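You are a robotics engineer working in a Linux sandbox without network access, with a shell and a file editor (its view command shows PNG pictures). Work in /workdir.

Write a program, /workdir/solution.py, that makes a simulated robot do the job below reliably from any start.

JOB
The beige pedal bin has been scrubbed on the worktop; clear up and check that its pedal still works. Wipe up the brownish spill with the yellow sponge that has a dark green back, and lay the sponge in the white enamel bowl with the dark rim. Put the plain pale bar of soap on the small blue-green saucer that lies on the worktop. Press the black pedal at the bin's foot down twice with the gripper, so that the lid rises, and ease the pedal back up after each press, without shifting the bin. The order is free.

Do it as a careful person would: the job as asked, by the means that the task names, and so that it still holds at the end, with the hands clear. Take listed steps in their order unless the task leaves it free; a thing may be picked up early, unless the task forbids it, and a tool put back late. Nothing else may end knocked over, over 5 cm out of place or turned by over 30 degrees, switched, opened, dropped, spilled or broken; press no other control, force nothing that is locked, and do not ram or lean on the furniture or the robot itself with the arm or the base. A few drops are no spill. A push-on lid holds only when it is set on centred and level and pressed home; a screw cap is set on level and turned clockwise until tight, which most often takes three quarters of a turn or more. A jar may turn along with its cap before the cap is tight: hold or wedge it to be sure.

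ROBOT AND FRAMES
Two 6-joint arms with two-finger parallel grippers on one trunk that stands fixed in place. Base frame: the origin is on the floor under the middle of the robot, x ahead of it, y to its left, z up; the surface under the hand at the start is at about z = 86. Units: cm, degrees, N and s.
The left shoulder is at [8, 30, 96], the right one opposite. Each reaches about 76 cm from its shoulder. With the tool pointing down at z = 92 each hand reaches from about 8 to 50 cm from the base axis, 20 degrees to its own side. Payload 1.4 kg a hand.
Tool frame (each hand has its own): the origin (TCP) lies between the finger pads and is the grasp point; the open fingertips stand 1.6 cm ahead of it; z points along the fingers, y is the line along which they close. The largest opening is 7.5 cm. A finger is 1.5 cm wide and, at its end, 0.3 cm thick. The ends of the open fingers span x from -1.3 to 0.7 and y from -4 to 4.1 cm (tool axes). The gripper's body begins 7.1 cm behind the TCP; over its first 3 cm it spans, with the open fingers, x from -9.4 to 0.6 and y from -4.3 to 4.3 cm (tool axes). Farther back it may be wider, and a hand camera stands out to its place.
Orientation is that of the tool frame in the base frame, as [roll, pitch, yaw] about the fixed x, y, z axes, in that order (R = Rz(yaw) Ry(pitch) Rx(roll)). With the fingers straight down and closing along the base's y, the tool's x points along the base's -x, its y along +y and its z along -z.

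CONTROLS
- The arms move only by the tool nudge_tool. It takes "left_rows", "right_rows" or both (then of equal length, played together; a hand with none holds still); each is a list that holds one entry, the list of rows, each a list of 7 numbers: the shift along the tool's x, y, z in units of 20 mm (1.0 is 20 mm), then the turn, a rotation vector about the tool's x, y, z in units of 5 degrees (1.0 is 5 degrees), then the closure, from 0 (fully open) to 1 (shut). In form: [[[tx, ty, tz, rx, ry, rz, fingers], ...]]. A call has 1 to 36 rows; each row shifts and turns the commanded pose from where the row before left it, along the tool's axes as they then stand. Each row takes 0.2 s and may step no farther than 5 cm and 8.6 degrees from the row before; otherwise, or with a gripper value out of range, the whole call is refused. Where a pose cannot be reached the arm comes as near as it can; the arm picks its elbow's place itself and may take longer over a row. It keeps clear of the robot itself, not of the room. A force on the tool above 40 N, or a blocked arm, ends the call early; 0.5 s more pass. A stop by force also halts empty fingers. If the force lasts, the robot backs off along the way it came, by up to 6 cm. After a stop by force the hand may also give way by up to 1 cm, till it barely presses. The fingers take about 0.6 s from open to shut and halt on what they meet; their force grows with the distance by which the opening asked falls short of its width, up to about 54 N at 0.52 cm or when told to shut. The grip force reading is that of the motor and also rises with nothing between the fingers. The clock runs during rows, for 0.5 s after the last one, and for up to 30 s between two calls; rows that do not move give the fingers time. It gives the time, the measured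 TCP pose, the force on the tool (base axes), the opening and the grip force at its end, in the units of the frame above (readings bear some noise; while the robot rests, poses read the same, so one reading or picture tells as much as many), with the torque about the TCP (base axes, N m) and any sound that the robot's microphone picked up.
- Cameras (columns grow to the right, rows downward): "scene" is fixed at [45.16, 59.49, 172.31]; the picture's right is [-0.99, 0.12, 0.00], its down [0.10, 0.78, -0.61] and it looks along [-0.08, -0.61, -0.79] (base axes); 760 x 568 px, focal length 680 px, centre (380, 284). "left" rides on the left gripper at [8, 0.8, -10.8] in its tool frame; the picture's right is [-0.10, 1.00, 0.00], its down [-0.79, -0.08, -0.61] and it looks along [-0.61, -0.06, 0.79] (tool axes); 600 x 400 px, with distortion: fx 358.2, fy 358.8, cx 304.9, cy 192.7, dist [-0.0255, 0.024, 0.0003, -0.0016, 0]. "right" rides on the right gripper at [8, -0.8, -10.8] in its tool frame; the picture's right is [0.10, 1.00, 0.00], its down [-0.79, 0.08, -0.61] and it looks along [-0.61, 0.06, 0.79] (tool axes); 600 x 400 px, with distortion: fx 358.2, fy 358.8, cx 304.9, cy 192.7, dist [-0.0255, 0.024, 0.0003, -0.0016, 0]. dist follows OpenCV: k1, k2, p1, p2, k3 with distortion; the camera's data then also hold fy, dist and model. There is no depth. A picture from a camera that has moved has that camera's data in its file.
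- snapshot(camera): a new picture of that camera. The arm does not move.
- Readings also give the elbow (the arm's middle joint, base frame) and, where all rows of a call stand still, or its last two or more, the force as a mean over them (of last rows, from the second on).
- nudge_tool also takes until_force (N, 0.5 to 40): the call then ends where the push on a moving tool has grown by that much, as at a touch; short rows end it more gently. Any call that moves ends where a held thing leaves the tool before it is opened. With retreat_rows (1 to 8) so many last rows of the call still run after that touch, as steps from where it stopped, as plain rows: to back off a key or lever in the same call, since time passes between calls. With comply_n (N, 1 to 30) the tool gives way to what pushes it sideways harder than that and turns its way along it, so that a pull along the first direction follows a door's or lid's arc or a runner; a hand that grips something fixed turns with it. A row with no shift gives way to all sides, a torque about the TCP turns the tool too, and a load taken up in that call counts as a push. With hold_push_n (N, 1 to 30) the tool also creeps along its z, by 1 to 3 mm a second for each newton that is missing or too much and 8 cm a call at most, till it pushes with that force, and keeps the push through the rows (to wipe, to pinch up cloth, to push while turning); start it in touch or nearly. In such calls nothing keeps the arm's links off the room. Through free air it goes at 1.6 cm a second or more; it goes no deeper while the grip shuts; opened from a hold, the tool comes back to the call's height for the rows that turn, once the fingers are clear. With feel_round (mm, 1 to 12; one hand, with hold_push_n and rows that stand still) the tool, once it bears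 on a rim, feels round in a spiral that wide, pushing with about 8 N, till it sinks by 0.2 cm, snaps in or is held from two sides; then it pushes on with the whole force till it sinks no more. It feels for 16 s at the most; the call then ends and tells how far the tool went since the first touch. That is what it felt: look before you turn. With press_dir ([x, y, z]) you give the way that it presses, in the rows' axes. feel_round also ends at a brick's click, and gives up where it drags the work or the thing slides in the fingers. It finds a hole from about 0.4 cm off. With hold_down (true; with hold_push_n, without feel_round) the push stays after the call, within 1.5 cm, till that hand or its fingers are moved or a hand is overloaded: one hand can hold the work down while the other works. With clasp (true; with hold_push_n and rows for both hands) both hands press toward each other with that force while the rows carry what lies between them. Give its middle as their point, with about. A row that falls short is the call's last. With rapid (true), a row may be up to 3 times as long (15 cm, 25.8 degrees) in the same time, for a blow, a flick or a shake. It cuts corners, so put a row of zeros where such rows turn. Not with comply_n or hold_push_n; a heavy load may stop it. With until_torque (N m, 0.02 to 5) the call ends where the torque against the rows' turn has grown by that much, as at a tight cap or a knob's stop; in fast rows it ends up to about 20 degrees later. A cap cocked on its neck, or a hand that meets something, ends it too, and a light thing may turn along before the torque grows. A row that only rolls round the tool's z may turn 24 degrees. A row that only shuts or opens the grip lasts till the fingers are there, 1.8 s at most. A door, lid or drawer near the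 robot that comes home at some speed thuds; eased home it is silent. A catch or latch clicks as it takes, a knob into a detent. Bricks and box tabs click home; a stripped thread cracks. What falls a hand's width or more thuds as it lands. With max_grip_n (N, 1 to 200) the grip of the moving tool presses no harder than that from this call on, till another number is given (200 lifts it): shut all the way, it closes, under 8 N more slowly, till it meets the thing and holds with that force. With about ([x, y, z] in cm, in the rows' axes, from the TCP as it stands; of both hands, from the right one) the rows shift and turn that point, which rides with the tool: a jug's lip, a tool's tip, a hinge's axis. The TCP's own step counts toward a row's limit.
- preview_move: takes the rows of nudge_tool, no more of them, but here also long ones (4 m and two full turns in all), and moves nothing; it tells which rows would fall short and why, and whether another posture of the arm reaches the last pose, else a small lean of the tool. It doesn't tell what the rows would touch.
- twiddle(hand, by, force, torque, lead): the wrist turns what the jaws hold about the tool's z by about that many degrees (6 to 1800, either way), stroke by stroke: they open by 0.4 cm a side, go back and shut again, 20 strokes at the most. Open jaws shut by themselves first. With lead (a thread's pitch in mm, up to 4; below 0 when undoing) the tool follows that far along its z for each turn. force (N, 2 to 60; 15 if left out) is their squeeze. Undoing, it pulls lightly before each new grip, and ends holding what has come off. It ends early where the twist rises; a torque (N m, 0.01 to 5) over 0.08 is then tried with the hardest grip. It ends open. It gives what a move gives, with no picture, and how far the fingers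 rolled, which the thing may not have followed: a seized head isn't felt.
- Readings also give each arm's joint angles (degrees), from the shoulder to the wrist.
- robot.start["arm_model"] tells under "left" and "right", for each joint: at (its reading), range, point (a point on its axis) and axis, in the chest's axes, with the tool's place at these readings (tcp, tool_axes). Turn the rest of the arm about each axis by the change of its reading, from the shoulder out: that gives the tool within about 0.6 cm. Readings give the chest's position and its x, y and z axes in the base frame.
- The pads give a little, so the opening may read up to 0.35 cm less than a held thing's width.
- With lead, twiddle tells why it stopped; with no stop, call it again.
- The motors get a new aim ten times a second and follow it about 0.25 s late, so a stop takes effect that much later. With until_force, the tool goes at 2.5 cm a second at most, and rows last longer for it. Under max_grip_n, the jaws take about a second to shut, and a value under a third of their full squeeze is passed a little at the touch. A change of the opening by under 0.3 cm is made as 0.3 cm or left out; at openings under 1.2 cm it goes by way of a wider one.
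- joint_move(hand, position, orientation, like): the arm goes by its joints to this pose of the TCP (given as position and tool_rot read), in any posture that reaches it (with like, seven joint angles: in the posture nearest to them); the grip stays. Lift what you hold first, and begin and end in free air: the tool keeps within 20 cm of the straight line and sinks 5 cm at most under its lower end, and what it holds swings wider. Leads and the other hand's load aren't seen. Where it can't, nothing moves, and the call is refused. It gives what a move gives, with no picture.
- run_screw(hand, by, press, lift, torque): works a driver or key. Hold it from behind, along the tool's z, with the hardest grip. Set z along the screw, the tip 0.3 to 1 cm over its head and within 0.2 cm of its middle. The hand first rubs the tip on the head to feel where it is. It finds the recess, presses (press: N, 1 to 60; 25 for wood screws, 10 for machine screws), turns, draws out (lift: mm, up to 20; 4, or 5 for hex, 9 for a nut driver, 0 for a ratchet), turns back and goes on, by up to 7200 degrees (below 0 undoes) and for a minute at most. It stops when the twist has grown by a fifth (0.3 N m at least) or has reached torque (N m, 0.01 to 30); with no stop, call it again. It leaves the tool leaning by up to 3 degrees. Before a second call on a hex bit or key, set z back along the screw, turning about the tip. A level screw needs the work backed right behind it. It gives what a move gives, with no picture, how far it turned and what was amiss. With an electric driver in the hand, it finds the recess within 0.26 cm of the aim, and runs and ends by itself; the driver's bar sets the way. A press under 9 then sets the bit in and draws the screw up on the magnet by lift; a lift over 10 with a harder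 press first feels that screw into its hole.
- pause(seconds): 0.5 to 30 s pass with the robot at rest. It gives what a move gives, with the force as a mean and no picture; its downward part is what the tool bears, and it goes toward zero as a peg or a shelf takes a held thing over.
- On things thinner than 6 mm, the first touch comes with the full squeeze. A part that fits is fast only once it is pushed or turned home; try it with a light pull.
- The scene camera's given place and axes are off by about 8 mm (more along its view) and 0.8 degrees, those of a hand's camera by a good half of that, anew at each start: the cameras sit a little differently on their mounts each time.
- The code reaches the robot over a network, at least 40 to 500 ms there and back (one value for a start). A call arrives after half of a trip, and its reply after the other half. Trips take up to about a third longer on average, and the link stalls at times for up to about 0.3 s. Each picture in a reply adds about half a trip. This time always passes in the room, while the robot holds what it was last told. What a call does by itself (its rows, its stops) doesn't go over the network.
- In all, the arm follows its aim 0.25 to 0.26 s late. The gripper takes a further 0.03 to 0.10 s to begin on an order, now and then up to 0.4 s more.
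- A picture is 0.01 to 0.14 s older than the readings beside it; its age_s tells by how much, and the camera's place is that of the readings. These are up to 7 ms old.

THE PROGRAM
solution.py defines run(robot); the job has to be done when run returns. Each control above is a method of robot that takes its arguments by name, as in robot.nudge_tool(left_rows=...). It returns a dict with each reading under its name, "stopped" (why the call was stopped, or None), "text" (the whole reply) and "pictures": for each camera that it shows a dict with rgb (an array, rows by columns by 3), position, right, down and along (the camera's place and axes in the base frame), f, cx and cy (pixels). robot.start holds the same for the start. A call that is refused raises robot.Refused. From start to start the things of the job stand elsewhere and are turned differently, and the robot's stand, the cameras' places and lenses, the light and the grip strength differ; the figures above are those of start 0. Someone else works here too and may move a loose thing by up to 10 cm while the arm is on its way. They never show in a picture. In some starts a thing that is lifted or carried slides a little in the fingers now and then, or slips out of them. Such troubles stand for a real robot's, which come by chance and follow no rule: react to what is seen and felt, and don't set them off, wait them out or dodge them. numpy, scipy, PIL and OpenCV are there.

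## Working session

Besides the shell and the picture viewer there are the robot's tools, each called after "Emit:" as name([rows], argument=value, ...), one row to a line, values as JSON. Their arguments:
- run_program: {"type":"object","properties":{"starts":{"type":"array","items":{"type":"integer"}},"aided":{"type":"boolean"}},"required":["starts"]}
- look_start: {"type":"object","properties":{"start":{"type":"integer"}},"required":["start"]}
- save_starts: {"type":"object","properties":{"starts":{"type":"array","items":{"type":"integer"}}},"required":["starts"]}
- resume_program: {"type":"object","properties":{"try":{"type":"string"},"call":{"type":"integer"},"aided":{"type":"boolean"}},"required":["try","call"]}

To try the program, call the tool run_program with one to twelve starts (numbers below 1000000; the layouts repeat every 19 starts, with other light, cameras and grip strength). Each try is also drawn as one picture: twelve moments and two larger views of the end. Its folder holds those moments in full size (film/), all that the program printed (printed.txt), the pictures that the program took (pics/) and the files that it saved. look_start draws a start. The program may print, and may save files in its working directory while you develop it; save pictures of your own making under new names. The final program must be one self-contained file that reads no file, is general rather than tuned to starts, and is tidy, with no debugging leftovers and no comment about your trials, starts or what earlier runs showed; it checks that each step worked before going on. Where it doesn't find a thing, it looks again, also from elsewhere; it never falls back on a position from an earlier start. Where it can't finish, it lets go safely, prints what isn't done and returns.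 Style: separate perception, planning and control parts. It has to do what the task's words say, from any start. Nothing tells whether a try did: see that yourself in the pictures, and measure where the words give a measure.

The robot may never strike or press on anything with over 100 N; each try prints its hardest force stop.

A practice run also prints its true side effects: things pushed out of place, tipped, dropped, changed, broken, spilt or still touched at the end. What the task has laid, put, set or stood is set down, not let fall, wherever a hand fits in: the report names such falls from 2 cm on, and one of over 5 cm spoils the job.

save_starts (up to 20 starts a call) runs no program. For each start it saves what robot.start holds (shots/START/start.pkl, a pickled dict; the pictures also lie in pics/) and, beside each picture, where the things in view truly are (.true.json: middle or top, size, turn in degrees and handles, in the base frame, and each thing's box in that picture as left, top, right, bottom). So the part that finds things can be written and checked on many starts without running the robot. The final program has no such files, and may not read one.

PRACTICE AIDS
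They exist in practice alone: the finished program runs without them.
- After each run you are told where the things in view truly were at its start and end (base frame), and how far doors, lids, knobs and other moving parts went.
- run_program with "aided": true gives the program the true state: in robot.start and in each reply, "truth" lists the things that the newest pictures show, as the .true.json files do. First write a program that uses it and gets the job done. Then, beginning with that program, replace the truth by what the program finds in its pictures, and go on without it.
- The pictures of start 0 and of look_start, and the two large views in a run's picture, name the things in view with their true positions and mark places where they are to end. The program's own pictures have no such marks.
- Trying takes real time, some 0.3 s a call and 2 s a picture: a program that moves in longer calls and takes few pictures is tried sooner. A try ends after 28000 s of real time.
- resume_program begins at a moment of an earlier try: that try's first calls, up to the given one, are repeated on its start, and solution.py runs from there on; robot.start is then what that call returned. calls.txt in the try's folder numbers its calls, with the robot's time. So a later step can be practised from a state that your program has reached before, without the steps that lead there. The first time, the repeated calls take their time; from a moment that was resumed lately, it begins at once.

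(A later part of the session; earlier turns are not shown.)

Emit:
resume_program(try="023_start2", call=1, aided=true)

```text
start 2: the program ran to its end; ended at 3 s after 13 calls; force stops 0; side effects: sponge is still touched; sponge was laid on the spill, not wiped over it; picture: runs/024_start2/film.png
truly, at the start (base frame, cm): sponge middle [45.8, -22.1, 87.6]; corn basin middle [79.0, -17.4, 88.8], turned 89.0 degrees; olive soap bar middle [50.4, 8.1, 87.7], turned -119.0 degrees; saucer middle [65.4, 3.5, 86.6], turned 79.0 degrees; pedal middle [55.0, 30.0, 89.9], turned to -0.0 degrees (shut 0.0, open 6.0); garlic middle [55.0, -40.0, 88.1], turned -90.0 degrees; towel drawer middle [55.5, -9.4, 70.9], slid to 0.0 (shut 0.0, open 35.1); odds drawer middle [55.5, -55.0, 70.8], slid to 0.0 (shut 0.0, open 35.1); utensil drawer middle [55.4, 38.7, 70.8], slid to 0.0 (shut 0.0, open 35.1)
truly, at the end (base frame, cm): sponge middle [45.8, -22.1, 87.6]; corn basin middle [79.0, -17.4, 88.8], turned 89.0 degrees; olive soap bar middle [50.4, 8.1, 87.7], turned -119.0 degrees; saucer middle [65.4, 3.5, 86.6], turned 79.0 degrees; pedal middle [55.0, 30.0, 89.9], turned to -0.0 degrees (shut 0.0, open 6.0); garlic middle [55.0, -40.0, 88.1], turned -90.0 degrees; towel drawer middle [55.5, -9.4, 70.9], slid to 0.0 (shut 0.0, open 35.1); odds drawer middle [55.5, -55.0, 70.8], slid to 0.0 (shut 0.0, open 35.1); utensil drawer middle [55.4, 38.7, 70.8], slid to 0.0 (shut 0.0, open 35.1)
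truly, parts that move: pedal turns from 0 (shut) to 6 (open) degrees: -0 at the start, -0 to -0 on the way, -0 at the end; towel drawer slides from 0 (shut) to 351 (open) mm: 0 at the start, 0 to 0 on the way, 0 at the end; odds drawer slides from 0 (shut) to 351 (open) mm: 0 at the start, 0 to 0 on the way, 0 at the end; utensil drawer slides from 0 (shut) to 351 (open) mm: 0 at the start, 0 to 0 on the way, 0 at the end
[11.00276943 34.24972497 91.50220919]
(3, 0, 0) ok
(5, 0, 2) ok
(5, 0, 7) (row 1: the arm would meet the robot's body; short by 8.3 cm and 0.0 degree
(2, 0, 7) (row 1: the arm would meet the robot's body; short by 7.1 cm and 0.0 degree
(0, 0, 5) (row 1: the arm would meet the robot's body; short by 4.9 cm and 0.0 degree
(0, 3, 3) ok
(0, -3, 3) (row 1: the arm would meet the robot's body; short by 4.3 cm and 0.0 degree
(6, 0, 4) ok
88 45 [-0. 31. 90.] (row 4: the arm would meet the robot's body; short by 12.0 cm and 0.0 degre
94 45 [-0. 31. 96.] (row 4: the arm would meet the robot's body; short by 14.8 cm and 0.0 degre
100 45 [ -0.  31. 102.] (row 4: the arm would meet the robot's body; short by 9.9 cm and 0.0 degree
106 30 [  1.  31. 112.] ok
94 20 [  2.  31. 102.] (row 4: the arm would meet the robot's body; short by 9.2 cm and 0.0 degree
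cpu 0 heard [] []
```

```bash
cd /workdir && ls && wc -l src/* && cat build.sh && cat src/a_geometry.py
```

```text
build.sh
pics
runs
shots
solution.py
src
start0
tmp
  181 src/a_geometry.py
  619 src/b_perception.py
  310 src/c_planning.py
  116 src/d_control.py
  329 src/e_job.py
   40 src/kin.py
   54 src/kin0.py
   58 src/p0.py
   58 src/z_dev.py
 1765 total
#!/bin/bash
# build.sh [dev [experiment.py]]
cd /workdir
python3 - "$@" <<'P'
import sys,glob
parts=[open(f).read().rstrip('\n') for f in sorted(glob.glob('src/[a-e]_*.py'))]
s='\n\n\n'.join(parts)+'\n'
if sys.argv[1:]: s+=open('src/z_dev.py').read()
if sys.argv[2:]: s+='\n'+open(sys.argv[2]).read()
open('solution.py','w').write(s); compile(s,'solution.py','exec')
P
"""Clear up the worktop and test the pedal bin.

The soap goes on the saucer, the spill is wiped up, the sponge goes in the bowl
and the bin's pedal is pressed twice.  Parts: geometry, perception, planning,
control and the job itself.  Units are cm, degrees and N, in the base frame.
"""
from contextlib import suppress
from dataclasses import dataclass
from functools import cached_property
from itertools import product

import cv2
import numpy as np
from scipy import ndimage

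# =============================================================================
# Geometry
# =============================================================================

TOP = 86.0                              # height of the worktop
UP = np.array([0.0, 0.0, 1.0])
SIDE = {"left": 1, "right": -1}
SHOULDER_AHEAD, UPPER_ARM, FOREARM, WRIST_LINK = 2.0, 26.39, 25.23, 7.39
ELBOW_STRAIGHT = 13.77                  # the elbow's reading with the arm stretched
JOINT_STIFFNESS = np.array([8000, 8000, 8000, 1000, 1000, 1000])    # N cm a radian
WRIST_IN_TOOL = np.array([-4.37, 0.0, -16.65])


def turn(vector):
    """Rotation matrix of a rotation vector."""
    return cv2.Rodrigues(np.radians(np.asarray(vector, float)))[0]


def turn_vector(matrix):
    return np.degrees(cv2.Rodrigues(matrix)[0].ravel())


def from_rpy(roll, pitch, yaw):
    return turn([0, 0, yaw]) @ turn([0, pitch, 0]) @ turn([roll, 0, 0])


def heading(angle):
    return np.array([np.cos(np.radians(angle)), np.sin(np.radians(angle)), 0.0])


def azimuth(vector):
    return float(np.degrees(np.arctan2(vector[1], vector[0])))


def wrap(angle, period=360):
    return (angle + period / 2) % period - period / 2


def apart(a, b):
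    """Distance of two points seen from above."""
    return float(np.hypot(a[0] - b[0], a[1] - b[1]))


@dataclass(frozen=True)
class Pose:
    p: np.ndarray
    R: np.ndarray

    @staticmethod
    def of(values):
        """From x, y, z, roll, pitch, yaw."""
        return Pose(np.array(values[:3], float), from_rpy(*values[3:]))

    @staticmethod
    def flat(point, yaw, z=TOP):
        return Pose.of([point[0], point[1], z, 0, 0, yaw])

    @staticmethod
    def tool(point, bearing, tilt):
        """Fingers down, then raised by tilt toward the bearing; they close level."""
        return Pose(np.array(point, float), from_rpy(0, 180 - tilt, bearing))

    @property
    def values(self):
        R = self.R
        return np.r_[self.p, np.degrees([np.arctan2(R[2, 1], R[2, 2]), -np.arcsin(np.clip(R[2, 0], -1, 1))]), self.yaw]

    @property
    def yaw(self):
        return azimuth(self.R[:, 0])

    @property
    def inverse(self):
        return Pose(-self.R.T @ self.p, self.R.T)

    def __matmul__(self, other):
        return Pose(self.p + self.R @ other.p, self.R @ other.R)

    def carry(self, points):
        return np.asarray(points, float) @ self.R.T + self.p

    def shifted(self, shift):
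        return Pose(self.p + shift, self.R)

    def twisted(self, twist):
        """Shifted by twist[:3] and turned about its own origin by twist[3:]."""
        return Pose(self.p + twist[:3], turn(twist[3:]) @ self.R)

    def twist_to(self, other):
        return np.r_[other.p - self.p, turn_vector(other.R @ self.R.T)]


def arm_base(hand):
    return np.array([6.0, 30.0 * SIDE[hand], 96.0])


def nearer_hand(point):
    return min(SIDE, key=lambda hand: apart(point, arm_base(hand)))


def chain(first, last, count):
    return np.linspace(np.array(first, float), np.array(last, float), count)


def hand_balls(hand, gap):
    """Balls (x, y, z, radius) in the tool frame that fill the gripper and its camera."""
    y, lens = gap / 2, 0.8 * SIDE[hand]
    half = np.vstack([chain([0.4, y + 0.15, 1.35, 0.25], [0.0, y + 1.1, -6.5, 0.8], 10),
                      chain([-1.1, y + 0.15, 1.35, 0.25], [-4.5, y + 1.0, -4.5, 0.8], 4),
                      chain([-2.0, y + 1.0, -6.4, 1.0], [-8.6, y + 1.0, -6.4, 1.0], 4),
                      chain([-0.9, 3.2, -8.6, 1.7], [-7.9, 3.2, -8.6, 1.7], 4)])
    return np.vstack([half, half * [1, -1, 1, 1],
                      chain([-0.9, 0, -8.6, 1.7], [-7.9, 0, -8.6, 1.7], 3),
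                      chain([-4.4, 0, -11.5, 3.2], [-4.4, 0, -16.6, 3.2], 3),
                      chain([0.0, 0, -13.0, 0.8], [6.5, lens, -11.7, 0.8], 5),
                      [[8.7, lens, -11.7, 1.7]]])


class Posture:
    """The joints and links of an arm whose tool is at a pose."""

    def __init__(self, hand, tool):
        base, fingers = arm_base(hand), tool.R[:, 2]
        wrist = tool.carry(WRIST_IN_TOOL)
        swing = azimuth(wrist - base)
        ahead, across = heading(swing), heading(swing + 90)
        pitch = np.arctan2(fingers @ ahead, fingers[2]) % (2 * np.pi)
        link = np.sin(pitch) * ahead + np.cos(pitch) * UP
        shoulder, knuckle = base + SHOULDER_AHEAD * ahead, wrist - WRIST_LINK * link
        span = knuckle - shoulder
        self.stretch = float(np.linalg.norm(span))
        bend = np.arccos(np.clip((self.stretch ** 2 - UPPER_ARM ** 2 - FOREARM ** 2) / (2 * UPPER_ARM * FOREARM), -1, 1))
        lean = np.arctan2(span @ ahead, span[2]) - np.arctan2(FOREARM * np.sin(bend), UPPER_ARM + FOREARM * np.cos(bend))
        elbow = shoulder + UPPER_ARM * (np.sin(lean) * ahead + np.cos(lean) * UP)
        under = np.cos(pitch) * ahead - np.sin(pitch) * UP
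        sideways = np.arcsin(np.clip(fingers @ across, -1, 1))
        roll = np.arctan2(-under @ tool.R[:, 1], under @ tool.R[:, 0])
        self.tool = tool
        self.joints = np.r_[swing, np.degrees([lean, bend, pitch - lean - bend, sideways, roll])]
        self.joints += [0, 0, ELBOW_STRAIGHT, -ELBOW_STRAIGHT, 0, 0]
        self.pivots = np.array([base, shoulder, elbow, knuckle, wrist, wrist])
        self.axes = np.array([UP, across, across, across, under, fingers])

    @property
    def jacobian(self):
        """The tool's twist for a degree of each joint."""
        return np.vstack([np.radians(np.cross(self.axes, self.tool.p - self.pivots).T), self.axes.T])

    def pressing(self, force):
        """The pose to aim at so that the soft joints keep this posture under a force that the tool exerts."""
        torques = np.cross(self.axes, self.tool.p - self.pivots) @ force
        aim = self.tool
        for pivot, axis, angle in list(zip(self.pivots, self.axes, np.degrees(torques / JOINT_STIFFNESS)))[::-1]:
            aim = Pose(pivot, turn(angle * axis)) @ aim.shifted(-pivot)
        return aim

    @property
    def balls(self):
        """Balls that fill the links from the shoulder to the wrist's motor."""
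        _, shoulder, elbow, knuckle, wrist, _ = self.pivots
        return np.vstack([chain([*shoulder, 4.5], [*elbow, 6.0], 6), chain([*elbow, 7.5], [*knuckle, 4.5], 7),
                          chain([*(wrist + 1.5 * self.axes[4]), 3.5], [*(wrist - 6.0 * self.axes[4]), 4.0], 3)])


def carry_balls(pose, balls):
    return np.c_[pose.carry(balls[:, :3]), balls[:, 3]]
```

```bash
cd /workdir && cat src/c_planning.py
```

```text
# =============================================================================
# Planning
# =============================================================================

JOINT_LOW = np.array([-140, -80, 22, -86, -86, -115])
JOINT_HIGH = np.array([165, 112, 170, 86, 86, 115])
NEUTRAL = from_rpy(0, 160, 0)           # the tool's turn, relative to the arm's swing, that routes are reckoned from
WALLS = {name: np.vstack([chain(a, b, 9) for a, b in zip(section, section[1:])]) for name, section in {
    "bowl": ((0, 0.7), (4.3, 0.8), (5.5, 1.0), (6.5, 1.9), (7.4, 3.2), (8.3, 5.4)),
    "saucer": ((0, 0.8), (5.0, 0.9), (6.3, 1.05))}.items()}     # radius and height along a section
CLUTTER_HEIGHT = 6.0
GRIP_HEIGHT = {"soap": 2.4, "sponge": 2.4}      # of the TCP over a thing's foot
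CARRY_RISE, LOOK_RISE, AIM_RISE, PRESS_RISE = 3.2, 7.0, 3.2, 4.0
PEDAL_TRAVEL = 2.7
WIPE_RUN_OUT = 3.5


def joint_slack(posture):
    """Degrees by which the joint nearest to its limit stays inside."""
    return float(np.minimum(posture.joints - JOINT_LOW, JOINT_HIGH - posture.joints).min())


def box_distance(points, pose, size):
    beyond = np.abs(pose.inverse.carry(points) - [0, 0, size[2] / 2]) - np.array(size) / 2
    return np.linalg.norm(np.maximum(beyond, 0), axis=1) + np.minimum(beyond.max(axis=1), 0)


def drum_distance(points, centre, radius, height):
    beyond = np.c_[np.hypot(*(points - centre)[:, :2].T) - radius, points[:, 2] - TOP - height]
    return np.linalg.norm(np.maximum(beyond, 0), axis=1) + np.minimum(beyond.max(axis=1), 0)


def distance_to(thing, pose, points):
    if thing in WALLS:
        section = np.c_[np.hypot(*(points - pose.p)[:, :2].T), points[:, 2] - TOP]
        return np.linalg.norm(section[:, None] - WALLS[thing], axis=2).min(axis=1) - 0.15
    if thing == "bin":
        lid_tab = box_distance(points, pose @ Pose.flat([2, 0], 0, BIN_HEIGHT - 7), (6, 11, 10))
        return np.minimum(lid_tab, drum_distance(points, pose.carry([PEDAL_TO_BIN, 0, 0]), BIN_RADIUS + 0.3, BIN_HEIGHT + 25))
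    return box_distance(points, pose, MODELS[thing].size)


def load_balls(thing, in_tool):
    """Balls along the lower edges of a held thing, in the tool frame."""
    length, width, _ = MODELS[thing].size
    points = grid(length - 1, width - 1, 0.5, 6)
    return carry_balls(in_tool, np.c_[points, np.full(len(points), 0.5)])


def backed(pose, rise):
    """A tool pose raised, and drawn back the more the fingers are tilted."""
    return pose.shifted(rise * (UP - 0.7 * pose.R[:, 2] * [1, 1, 0]))


class Space:
    """Where one hand, with what it holds, may go."""

    def __init__(self, world, hand, gap=7.5, load=None, ignored=()):
        self.belief, self.clutter, self.hand = world.belief, world.clutter_distance, hand
        self.balls = np.vstack([hand_balls(hand, gap)] + ([] if load is None else [load]))
        self.own = len(hand_balls(hand, gap))
        things = {**self.belief.things, "bin": self.belief.pose("pedal")}
        self.things = {thing: pose for thing, pose in things.items() if pose and thing not in ignored}

    def slack(self, pose):
        return joint_slack(Posture(self.hand, self.belief.reading_for(self.hand, pose)))

    def clearance(self, pose, grounded=False):
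        """The least distance to anything; a grounded load may touch the worktop."""
        balls = np.vstack([carry_balls(pose, self.balls), Posture(self.hand, pose).balls])
        points, distances = balls[:, :3], balls[:, 2] - TOP
        if grounded:
            distances[self.own:len(self.balls)] = np.inf
        for thing, place in self.things.items():
            distances = np.minimum(distances, distance_to(thing, place, points))
        distances = np.minimum(distances, np.hypot(self.clutter[cells_of(points)], np.maximum(points[:, 2] - TOP - CLUTTER_HEIGHT, 0)))
        return float((distances - balls[:, 3]).min())

    def allows(self, poses, margin=0.4, slack=5.0):
        return (all(self.slack(pose) >= slack for pose in poses)
                and all(self.clearance(pose, grounded=True) >= margin for pose in poses))

    def coordinates(self, pose):
        """Radius, swing, height and turn of a pose about the arm's own axis."""
        out = pose.p - arm_base(self.hand)
        swing = azimuth(out)
        return np.r_[np.hypot(*out[:2]), swing, pose.p[2], turn_vector(turn([0, 0, -swing]) @ pose.R @ NEUTRAL.T)]

    def pose_at(self, coordinates):
        radius, swing, height = coordinates[:3]
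        point = arm_base(self.hand) * [1, 1, 0] + radius * heading(swing) + height * UP
        return Pose(point, turn([0, 0, swing]) @ turn(coordinates[3:]) @ NEUTRAL)

    def raised(self, coordinates, rise, inward):
        """A via point above and behind a pose, drawn in till the arm reaches it."""
        via = coordinates + [0, 0, rise, 0, 0, 0]
        via[0] = max(via[0] - inward, min(via[0], 26.0))
        while self.slack(self.pose_at(via)) < 3 and via[0] > 26:
            via[0] -= 1.0
        return via

    def over(self, pose, rise):
        """A pose above another one that the arm reaches."""
        return self.pose_at(self.raised(self.coordinates(backed(pose, rise)), 0, 0))

    def sweep(self, corners):
        """Poses about 2 cm apart along a line of coordinates."""
        line = [corners[0]]
        for a, b in zip(corners, corners[1:]):
            length = np.linalg.norm((b - a) * [1, np.radians(max(a[0], b[0])), 1, 0.3, 0.3, 0.3])
            line.extend(chain(a, b, int(length / 2) + 2)[1:])
        return [self.pose_at(coordinates) for coordinates in line]

    def routes(self, first, last):
        """Lines of coordinates from one pose to another, the lowest and shortest first."""
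        yield [first, last]
        for rise, inward in ((0, 6), (2, 0), (4, 0), (0, 12), (3, 6), (6, 2), (4, 12), (0, 20), (9, 6), (6, 20), (12, 14)):
            height = max(first[2], last[2]) + rise
            near, far = (self.raised(end, height - end[2], inward) for end in (first, last))
            yield from ([first, far, last], [first, near, last], [first, near, far, last])
        for radius, height in ((30, 97), (26, 103)):
            yield [first, *(np.r_[radius, end[1], height, 0, 0, 0] for end in (first, last)), last]

    def route(self, start, goal, margin=2.0):
        """Poses that lead from start to goal clear of everything, or None."""
        ends = [(pose.p, self.clearance(pose) - 0.2) for pose in (start, goal)]
        least_slack = min(0.0, self.slack(start) - 1, self.slack(goal) - 1)

        def safe(pose, wanted):
            needed = min(wanted, *(room + 0.1 * np.linalg.norm(pose.p - point) for point, room in ends))
            return self.clearance(pose) >= needed and self.slack(pose) >= least_slack

        for wanted in (margin, margin / 2):
            for corners in self.routes(self.coordinates(start), self.coordinates(goal)):
                poses = self.sweep(corners)
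                if all(safe(pose, wanted) for pose in poses[2::3] + poses[1::3] + poses[::3]):
                    return poses
        return None


@dataclass(frozen=True)
class Hold:
    """A way to hold a block across its width."""
    thing: str
    hand: str
    tilt: float
    offset: float       # from the middle toward the near end

    @property
    def in_thing(self):
        return Pose.tool([-self.offset, 0, GRIP_HEIGHT[self.thing]], 0, self.tilt)

    @property
    def cost(self):
        return 0.02 * self.tilt + 0.3 * max(self.tilt - 48, 0) + 0.3 * self.offset ** 2


@dataclass(frozen=True)
class Grasp:
    """A hold from one end of a thing, perhaps leaning across it to gain reach."""
    hold: Hold
    bearing: float
    lean: float = 0.0

    def tool_at(self, pose):
        frame = Pose.flat(pose.p, self.bearing + wrap(pose.yaw - self.bearing, 180), pose.p[2])
        tool = frame @ self.hold.in_thing
        return tool.twisted(np.r_[0.05 * abs(self.lean) * UP, self.lean * frame.R[:, 0]])


@dataclass(frozen=True)
class Press:
    """A way to set the shut fingertips on the pedal."""
    hand: str
    axes: np.ndarray    # the tool's, in the pedal's frame
    across: float

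    def tool_at(self, pedal):
        tips = self.axes @ [-0.3, 0, 1.6]
        return Pose.flat(pedal.p, pedal.yaw) @ Pose(np.array([-0.2, self.across, PEDAL_TOP]) - tips, self.axes)


def rest_height(thing, target, short):
    """How high the foot of a level thing rests that lies short of a dish's middle."""
    length, width, _ = MODELS[thing].size
    return float(np.interp(np.hypot(length / 2 + short, width / 2) - 0.3, *WALLS[target].T)) + 0.1


def above_target(tool, thing, in_tool, target):
    """The pose, clear of a dish's rim, from which a held thing is lowered to a placing pose."""
    lowest = carry_balls(tool, load_balls(thing, in_tool))[:, 2].min() - 0.5
    return backed(tool, max(TOP + MODELS[target].size[2] + 1.6 - lowest, CARRY_RISE))


class Planner:
    """Chooses holds, places and strokes that the arms can reach without touching anything."""

    def __init__(self, world):
        self.world, self.belief = world, world.belief

    def space(self, hand, **options):
        return Space(self.world, hand, **options)

    def holds(self, thing, offsets):
        holds = [Hold(thing, hand, tilt, offset) for hand, tilt, offset in product(SIDE, (10, 20, 28, 35, 40, 45, 49, 52), offsets)]
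        return sorted(holds, key=lambda hold: hold.cost)

    def can_take(self, grasp, pose):
        tool = grasp.tool_at(pose)
        return self.space(grasp.hold.hand, ignored=[grasp.hold.thing]).allows([tool, backed(tool, AIM_RISE)])

    def grasp(self, hold, pose, leans=(0,)):
        """A way to take a thing that lies at a pose, or None."""
        straight = azimuth(pose.p - arm_base(hold.hand))
        bearing = straight + wrap(pose.yaw - straight, 180)
        options = (Grasp(hold, bearing + flip, lean) for lean, flip in product(leans, (0, 180)))
        return next((grasp for grasp in options if self.can_take(grasp, pose)), None)

    def placing(self, hold, target, in_tool=None):
        """(cost, tool pose) for laying a held thing on the saucer or in the bowl, or None."""
        in_tool = in_tool or hold.in_thing.inverse
        centre = self.belief.pose(target).p
        straight = azimuth(centre - arm_base(hold.hand))
        bare = self.space(hold.hand, gap=MODELS[hold.thing].size[1] + 0.8, ignored=[hold.thing])
        laden = self.space(hold.hand, load=load_balls(hold.thing, in_tool), ignored=[hold.thing, target])
        options = sorted((0.7 * short ** 2 + 0.02 * nose_up ** 2 + 0.01 * abs(aside), short, nose_up, aside)
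                         for short, nose_up, aside in product((0, 0.7, 1.4, 2.0), (-6, 0, 4, 8), (0, -15, 15, -30, 30)))
        for cost, short, nose_up, aside in options:
            rest = rest_height(hold.thing, target, short) + MODELS[hold.thing].size[0] / 2 * abs(np.radians(nose_up))
            middle = centre - short * heading(straight + aside)
            tool = Pose.of([*middle[:2], TOP + rest, 0, -nose_up, straight + aside]) @ in_tool.inverse
            above = above_target(tool, hold.thing, in_tool, target)
            if (joint_slack(Posture(hold.hand, tool)) > -1 and bare.allows([tool], margin=0.3) and bare.allows([above], 1.0, 1.0)
                    and laden.clearance(above) > 1.0):
                return cost + 0.05 * max(20 - bare.slack(above), 0), tool
        return None

    def strokes(self, hold, spill, in_tool=None):
        """(cost, tool poses) that draw the sponge's face over all of a spill and back, or None."""
        in_tool = in_tool or hold.in_thing.inverse
        space = self.space(hold.hand, gap=6.0, load=load_balls("sponge", in_tool), ignored=["sponge"])
        straight = azimuth(spill.mean(axis=0) - arm_base(hold.hand))
        for run_out, aside in product((WIPE_RUN_OUT, WIPE_RUN_OUT - 1.5), (0, -15, 15, -30, 30, -50, 50)):
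            frame = Pose.flat(spill.mean(axis=0), straight + aside)
            local = frame.inverse.carry(spill)
            low, high = local.min(axis=0), local.max(axis=0)
            spread = max((high[0] - low[0]) / 2 - 3.0, 0.7)
            near, far = (low[0] + high[0]) / 2 - spread, (low[0] + high[0]) / 2 + spread
            right, left = low[1] - run_out, high[1] + run_out
            corners = ((near, right), (near, left), (far, left), (far, right))
            poses = [frame @ Pose.flat(corner, 0, 0) @ in_tool.inverse for corner in corners]
            between = [a.twisted(a.twist_to(b) / 2) for a, b in zip(poses, poses[1:] + poses[:1])]
            if space.allows(poses + between + [backed(poses[0], CARRY_RISE)], margin=0.6, slack=8.0):
                return 0.01 * abs(aside) + WIPE_RUN_OUT - run_out + 0.03 * max(20 - min(map(space.slack, poses)), 0), poses
        return None

    def transfer(self, thing, use, offsets):
        """(grasp, None) if a grasp serves the use, else (grasp, tool pose) to move the thing first; or None."""
        useful = sorted(((hold.cost + plan[0], hold) for hold in self.holds(thing, offsets) for plan in [use(hold)] if plan),
                        key=lambda pair: pair[0])
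        if not useful:
            return None
        pose = self.belief.pose(thing)
        cost, direct = next(((cost, grasp) for cost, hold in useful for grasp in [self.grasp(hold, pose)] if grasp), (np.inf, None))
        if cost < useful[0][0] + 2.5:
            return direct, None
        return self.regrip(pose, [hold for _, hold in useful[:4]]) or (direct and (direct, None))

    def regrip(self, pose, wanted):
        """A grasp, and a tool pose to set the thing down at so that one of the wanted holds can take it."""
        thing = wanted[0].thing
        for leans in ((0,), (5, -5), (10, -10), (16, -16)):
            grasps = list(filter(None, (self.grasp(hold, pose, leans) for hold in self.holds(thing, (0, 1.5, 2.5)))))[:10]
            for second, spot in product(wanted if grasps else (), self.world.free_spots(thing, pose.p)[:40]):
                for aside in (0, -25, 25):
                    lying = Pose.flat(spot, azimuth(spot - arm_base(second.hand)) + aside)
                    if self.grasp(second, lying):
                        for grasp in grasps:
                            down = self.grasp(grasp.hold, lying)
                            if down:
                                return grasp, down.tool_at(lying)
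        return None

    def pedal_press(self):
        """The press that bends the soft wrist least and keeps clear of the bin, or None."""
        pedal, options = self.belief.pose("pedal"), []
        for hand, aside, tilt, roll, across in product(SIDE, range(-45, 46, 15), range(24, 50, 4), (-90, 90), (-1.5, 0, 1.5)):
            press = Press(hand, Pose.tool([0, 0, 0], aside, tilt).R @ turn([0, 0, roll]), across)
            tool = press.tool_at(pedal)
            posture = Posture(hand, tool)
            if joint_slack(posture) > 12:
                options.append((np.linalg.norm(tool.twist_to(posture.pressing(-16 * UP))[3:]) + 0.3 * abs(across), press))
        for margin, (_, press) in product((2.0, 1.2), sorted(options, key=lambda option: option[0])):
            tool = press.tool_at(pedal)
            shut, wide = (self.space(press.hand, gap=gap, ignored=["pedal"]) for gap in (0.0, 3.0))
            if (wide.allows([tool.shifted(PRESS_RISE * UP)], margin / 2, 8.0) and shut.allows([tool], margin, 8.0)
                    and shut.allows([tool.shifted(-PEDAL_TRAVEL * UP)], 0.5, 8.0)):
                return press
        return None


def park_pose(hand):
    """Out of the way, beside the robot."""
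    swing = 70 * SIDE[hand]
    return Pose.tool(arm_base(hand) + 25 * heading(swing) + 6 * UP, swing, 25)


def survey_pose(hand, swing, distance=0.0):
    """High and near the robot, with the camera looking out over the worktop, or at a place that far away."""
    return Pose.tool(arm_base(hand) + np.clip(distance - 22, 27, 38) * heading(swing) + 11 * UP, swing, np.interp(distance, [45, 60], [18, 26]))
```

```bash
cd /workdir && cat src/d_control.py src/z_dev.py
```

```text
# =============================================================================
# Control
# =============================================================================

FAST, CARRYING, GENTLE, EASING = 15.0, 9.0, 4.0, 0.25       # cm a second
ROW_TIME, MOST_ROWS = 0.2, 36


class Trouble(Exception):
    """A step didn't go as planned."""


class Arm:
    """One arm: its readings, the pose that it was last told to take, and what it holds."""

    def __init__(self, robot, hand):
        self.robot, self.hand = robot, hand
        self.closure = 0.0
        self.load, self.in_tool, self.taken_at = None, None, None
        self.read(robot.start)
        self.aim = self.reading

    def read(self, reply):
        self.reading = Pose.of([*reply[self.hand + "_position"], *reply[self.hand + "_tool_rot"]])
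        self.gap = reply[self.hand + "_finger_gap"]
        self.force = np.array(reply[self.hand + "_ft_force"])

    @property
    def lag(self):
        """How far the tool stays above its aim; it grows as the tool bears on something."""
        return self.reading.p[2] - self.aim.p[2]

    def send(self, poses, leeway=3.5, **options):
        """Plays one row for each pose; the tool may end that far from the last one."""
        for first in range(0, len(poses), MOST_ROWS):
            line = [self.aim, *poses[first:first + MOST_ROWS]]
            steps = [a.inverse @ b for a, b in zip(line, line[1:])]
            rows = [[*(step.p / 2).tolist(), *(turn_vector(step.R) / 5).tolist(), self.closure] for step in steps]
            try:
                reply = self.robot.nudge_tool(**{self.hand + "_rows": [rows]}, **options)
            except self.robot.Refused as refusal:
                raise Trouble(f"a move was refused: {refusal}") from refusal
            self.read(reply)
            self.aim = self.reading if reply["stopped"] else line[-1]
            if reply["stopped"]:
                raise Trouble(f"the {self.hand} arm was stopped: {reply['stopped']}")
            if np.linalg.norm(self.reading.twist_to(self.aim) * [1, 1, 1, 0.3, 0.3, 0.3]) > leeway:
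                self.aim = Posture(self.hand, self.reading).pressing(-self.force)
                raise Trouble(f"the {self.hand} arm didn't get where it was sent")

    def follow(self, poses, speed, **options):
        """Leads the aim through poses, starting and ending softly."""
        line = [self.aim, *poses]
        twists = [a.twist_to(b) for a, b in zip(line, line[1:])]
        run = np.cumsum([0] + [max(np.linalg.norm(twist[:3]) / (speed * ROW_TIME), np.linalg.norm(twist[3:]) / 5.5, 1e-6) for twist in twists])
        time = np.linspace(0, 1, int(np.ceil(run[-1])) + 1)[1:]
        marks = np.interp(run[-1] * time ** 2 * (3 - 2 * time), run, np.arange(len(run)))
        legs = np.minimum(marks.astype(int), len(twists) - 1)
        self.send([line[leg].twisted(twists[leg] * (mark - leg)) for mark, leg in zip(marks, legs)], **options)

    def step_to(self, goal, speed=GENTLE):
        """Moves the aim by what the reading lacks, which makes up for sag and friction."""
        self.follow([self.aim.twisted(self.reading.twist_to(goal))], speed)

    def grip(self, closure, force=200):
        self.closure = closure
        self.send([self.aim] * 3, max_grip_n=force)

    def sink(self, depth, step=0.5, firmness=0.55):
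        """Goes on down till something bears the tool; tells whether anything did."""
        free = self.lag
        for _ in range(int(np.ceil(depth / step))):
            self.follow([self.aim.shifted(-step * UP)], GENTLE)
            if self.lag > free + firmness:
                return True
        return False


class Treadle:
    """Works a sprung or weighted pedal that the fingertips have just touched."""

    MOST_FORCE, LEEWAY = 21.0, 12.0

    def __init__(self, arm):
        self.arm, self.first_aim, self.top = arm, arm.aim, arm.reading.p
        self.force = self.depth = 0.0

    @property
    def sunk(self):
        return self.top[2] - self.arm.reading.p[2]

    def aim_at(self, force, depth):
        return Posture(self.arm.hand, self.first_aim.shifted(-depth * UP)).pressing(-force * UP)

    def bear(self, force, depth):
        self.force, self.depth = force, depth
        self.arm.follow([self.aim_at(force, depth)], GENTLE, leeway=self.LEEWAY)

    def press(self):
        """Pushes harder till the pedal gives, then deeper till it meets its stop; tells whether it got there."""
        self.bear(8.0, 0.0)
        while self.force < self.MOST_FORCE and self.depth < PEDAL_TRAVEL + 1 and apart(self.arm.reading.p, self.top) < 1.3:
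            before = self.sunk
            if self.sunk > self.depth + 0.4 or self.sunk > PEDAL_TRAVEL - 0.2:
                self.bear(self.force, self.depth + 0.5)
            else:
                self.bear(self.force + 1.5, self.depth)
            if self.sunk > PEDAL_TRAVEL - 0.2 and self.sunk - before < 0.2:
                return True
        return False

    def ease_up(self):
        """Takes the force off with the pedal down, then lets it rise at a creep."""
        self.bear(1.0, max(self.sunk - 0.4, 0))
        depths = np.arange(self.depth, -1.4, -EASING * ROW_TIME)
        self.arm.send([self.aim_at(1.0, depth) for depth in depths])


# ---- development only
import pickle, functools, traceback, time as _time
_NAMES={'pedal':'pedal','bowl':'corn basin','saucer':'saucer','sponge':'sponge','soap':'olive soap bar'}
_LOG=[]; _REC=[]; _JOB=[None]; _T=[0.0]; _N=[0]
def _log(*a): _LOG.append('%5.1f '%_T[0]+' '.join(map(str,a)))
def _r(x,n=1): return np.round(np.asarray(x,float),n).tolist()
class _Robot:
    def __init__(s,r): s._r=r; s.start=r.start; s.Refused=r.Refused; _REC.append(('start',{},r.start))
    def __getattr__(s,name):
        def call(**k):
            rep=getattr(s._r,name)(**k); _N[0]+=1; _T[0]=rep.get('time',_T[0]); _REC.append((name,k,rep))
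            if name=='nudge_tool':
                h='left' if 'left_rows' in k else 'right'; a=_JOB[0].arms[h]; p=Pose.of([*rep[h+'_position'],*rep[h+'_tool_rot']])
                extra=[l for l in rep['text'].split('\n') if l and not l.startswith(('left','right','chest','time'))]
                _log(f'  #{_N[0]} {h[0]} n{len(k[h+"_rows"][0])}',_r(p.p,2),'lag',_r(a.aim.twist_to(p)[:3],2),_r(a.aim.twist_to(p)[3:]),'f',rep[h+'_ft_force'],'gap',rep[h+'_finger_gap'],rep[h+'_gripper_force'],extra or '')
            return rep
        return call
def _truth_errors(job):
    T={t['name']:t for t in _REC[-1][2].get('truth',[])}; o=''
    for n,k in _NAMES.items():
        if k in T and job.belief.pose(n): o+=f' {n}{_r((job.belief.pose(n).p-T[k]["centre"])[:2])}'
    return o
def _short(x):
    if isinstance(x,Pose): return f'{_r(x.p)}b{azimuth(x.R[:,1])-90:.0f}t{np.degrees(np.arccos(np.clip(-x.R[2,2],-1,1))):.0f}'
    if isinstance(x,Arm): return x.hand
    if isinstance(x,(Grasp,Hold,str,int,float,bool,set)) or x is None: return str(x)
    if isinstance(x,(tuple,list)): return '('+' '.join(_short(y) for y in x[:6])+')'
    return '.'
def _wrap(cls,name):
    f=getattr(cls,name)
    @functools.wraps(f)
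    def g(s,*a,**k):
        if name=='look':
            r=f(s,*a,**k); _log(f'#{_N[0]} look',a[0],sorted(r[1]),' '.join(f'{n}{_r(s.belief.pose(n).values[[0,1,2,5]])}' for n in sorted(r[1])),'| err' if 'truth' in _REC[-1][2] else '',_truth_errors(s)); return r
        _log(name,*map(_short,a))
        try: r=f(s,*a,**k)
        except Trouble as t:
            if not getattr(t,'logged',0): _log('TROUBLE',t); t.logged=1
            raise
        if r is not None: _log(name,'->',_short(r))
        return r
    setattr(cls,name,g)
for _n,_f in list(vars(Job).items()):
    if callable(_f) and _n not in ('__init__','tool','space','use','park','run','follow','attempt','soap_on_saucer'): _wrap(Job,_n)
for _n in ('leftovers','sponge_in_bowl','lid_darkness','likeliest_spill'):
    def _w(f,n):
        def g(s,*a):
            r=f(s,*a); _log(n,'=>',(len(r[0])*CELL**2,round(r[1],2)) if n=='leftovers' else (r is not None and (_r(r.mean(0)),len(r)*CELL**2,[(_r(q[0]),_r(q[1].mean(0)[:2],0)) for q in s.stains])) if n=='likeliest_spill' else r); return r
        return g
    setattr(World,_n,_w(getattr(World,_n),_n))
def run(robot):
    job=_JOB[0]=Job(_Robot(robot)); t0=_time.process_time()
    try: (globals().get('experiment') or Job.run)(job)
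    except Exception: print(traceback.format_exc()[-900:]); _log(traceback.format_exc())
    open('log.txt','w').write('\n'.join(_LOG)+'\n'); pickle.dump(_REC,open('rec.pkl','wb'))
    print('cpu %.0f'%(_time.process_time()-t0),'heard',[r['heard'] for _,_,r in _REC if r.get('heard')],[l[:100] for l in _LOG if 'TROUBLE' in l][:6])
```

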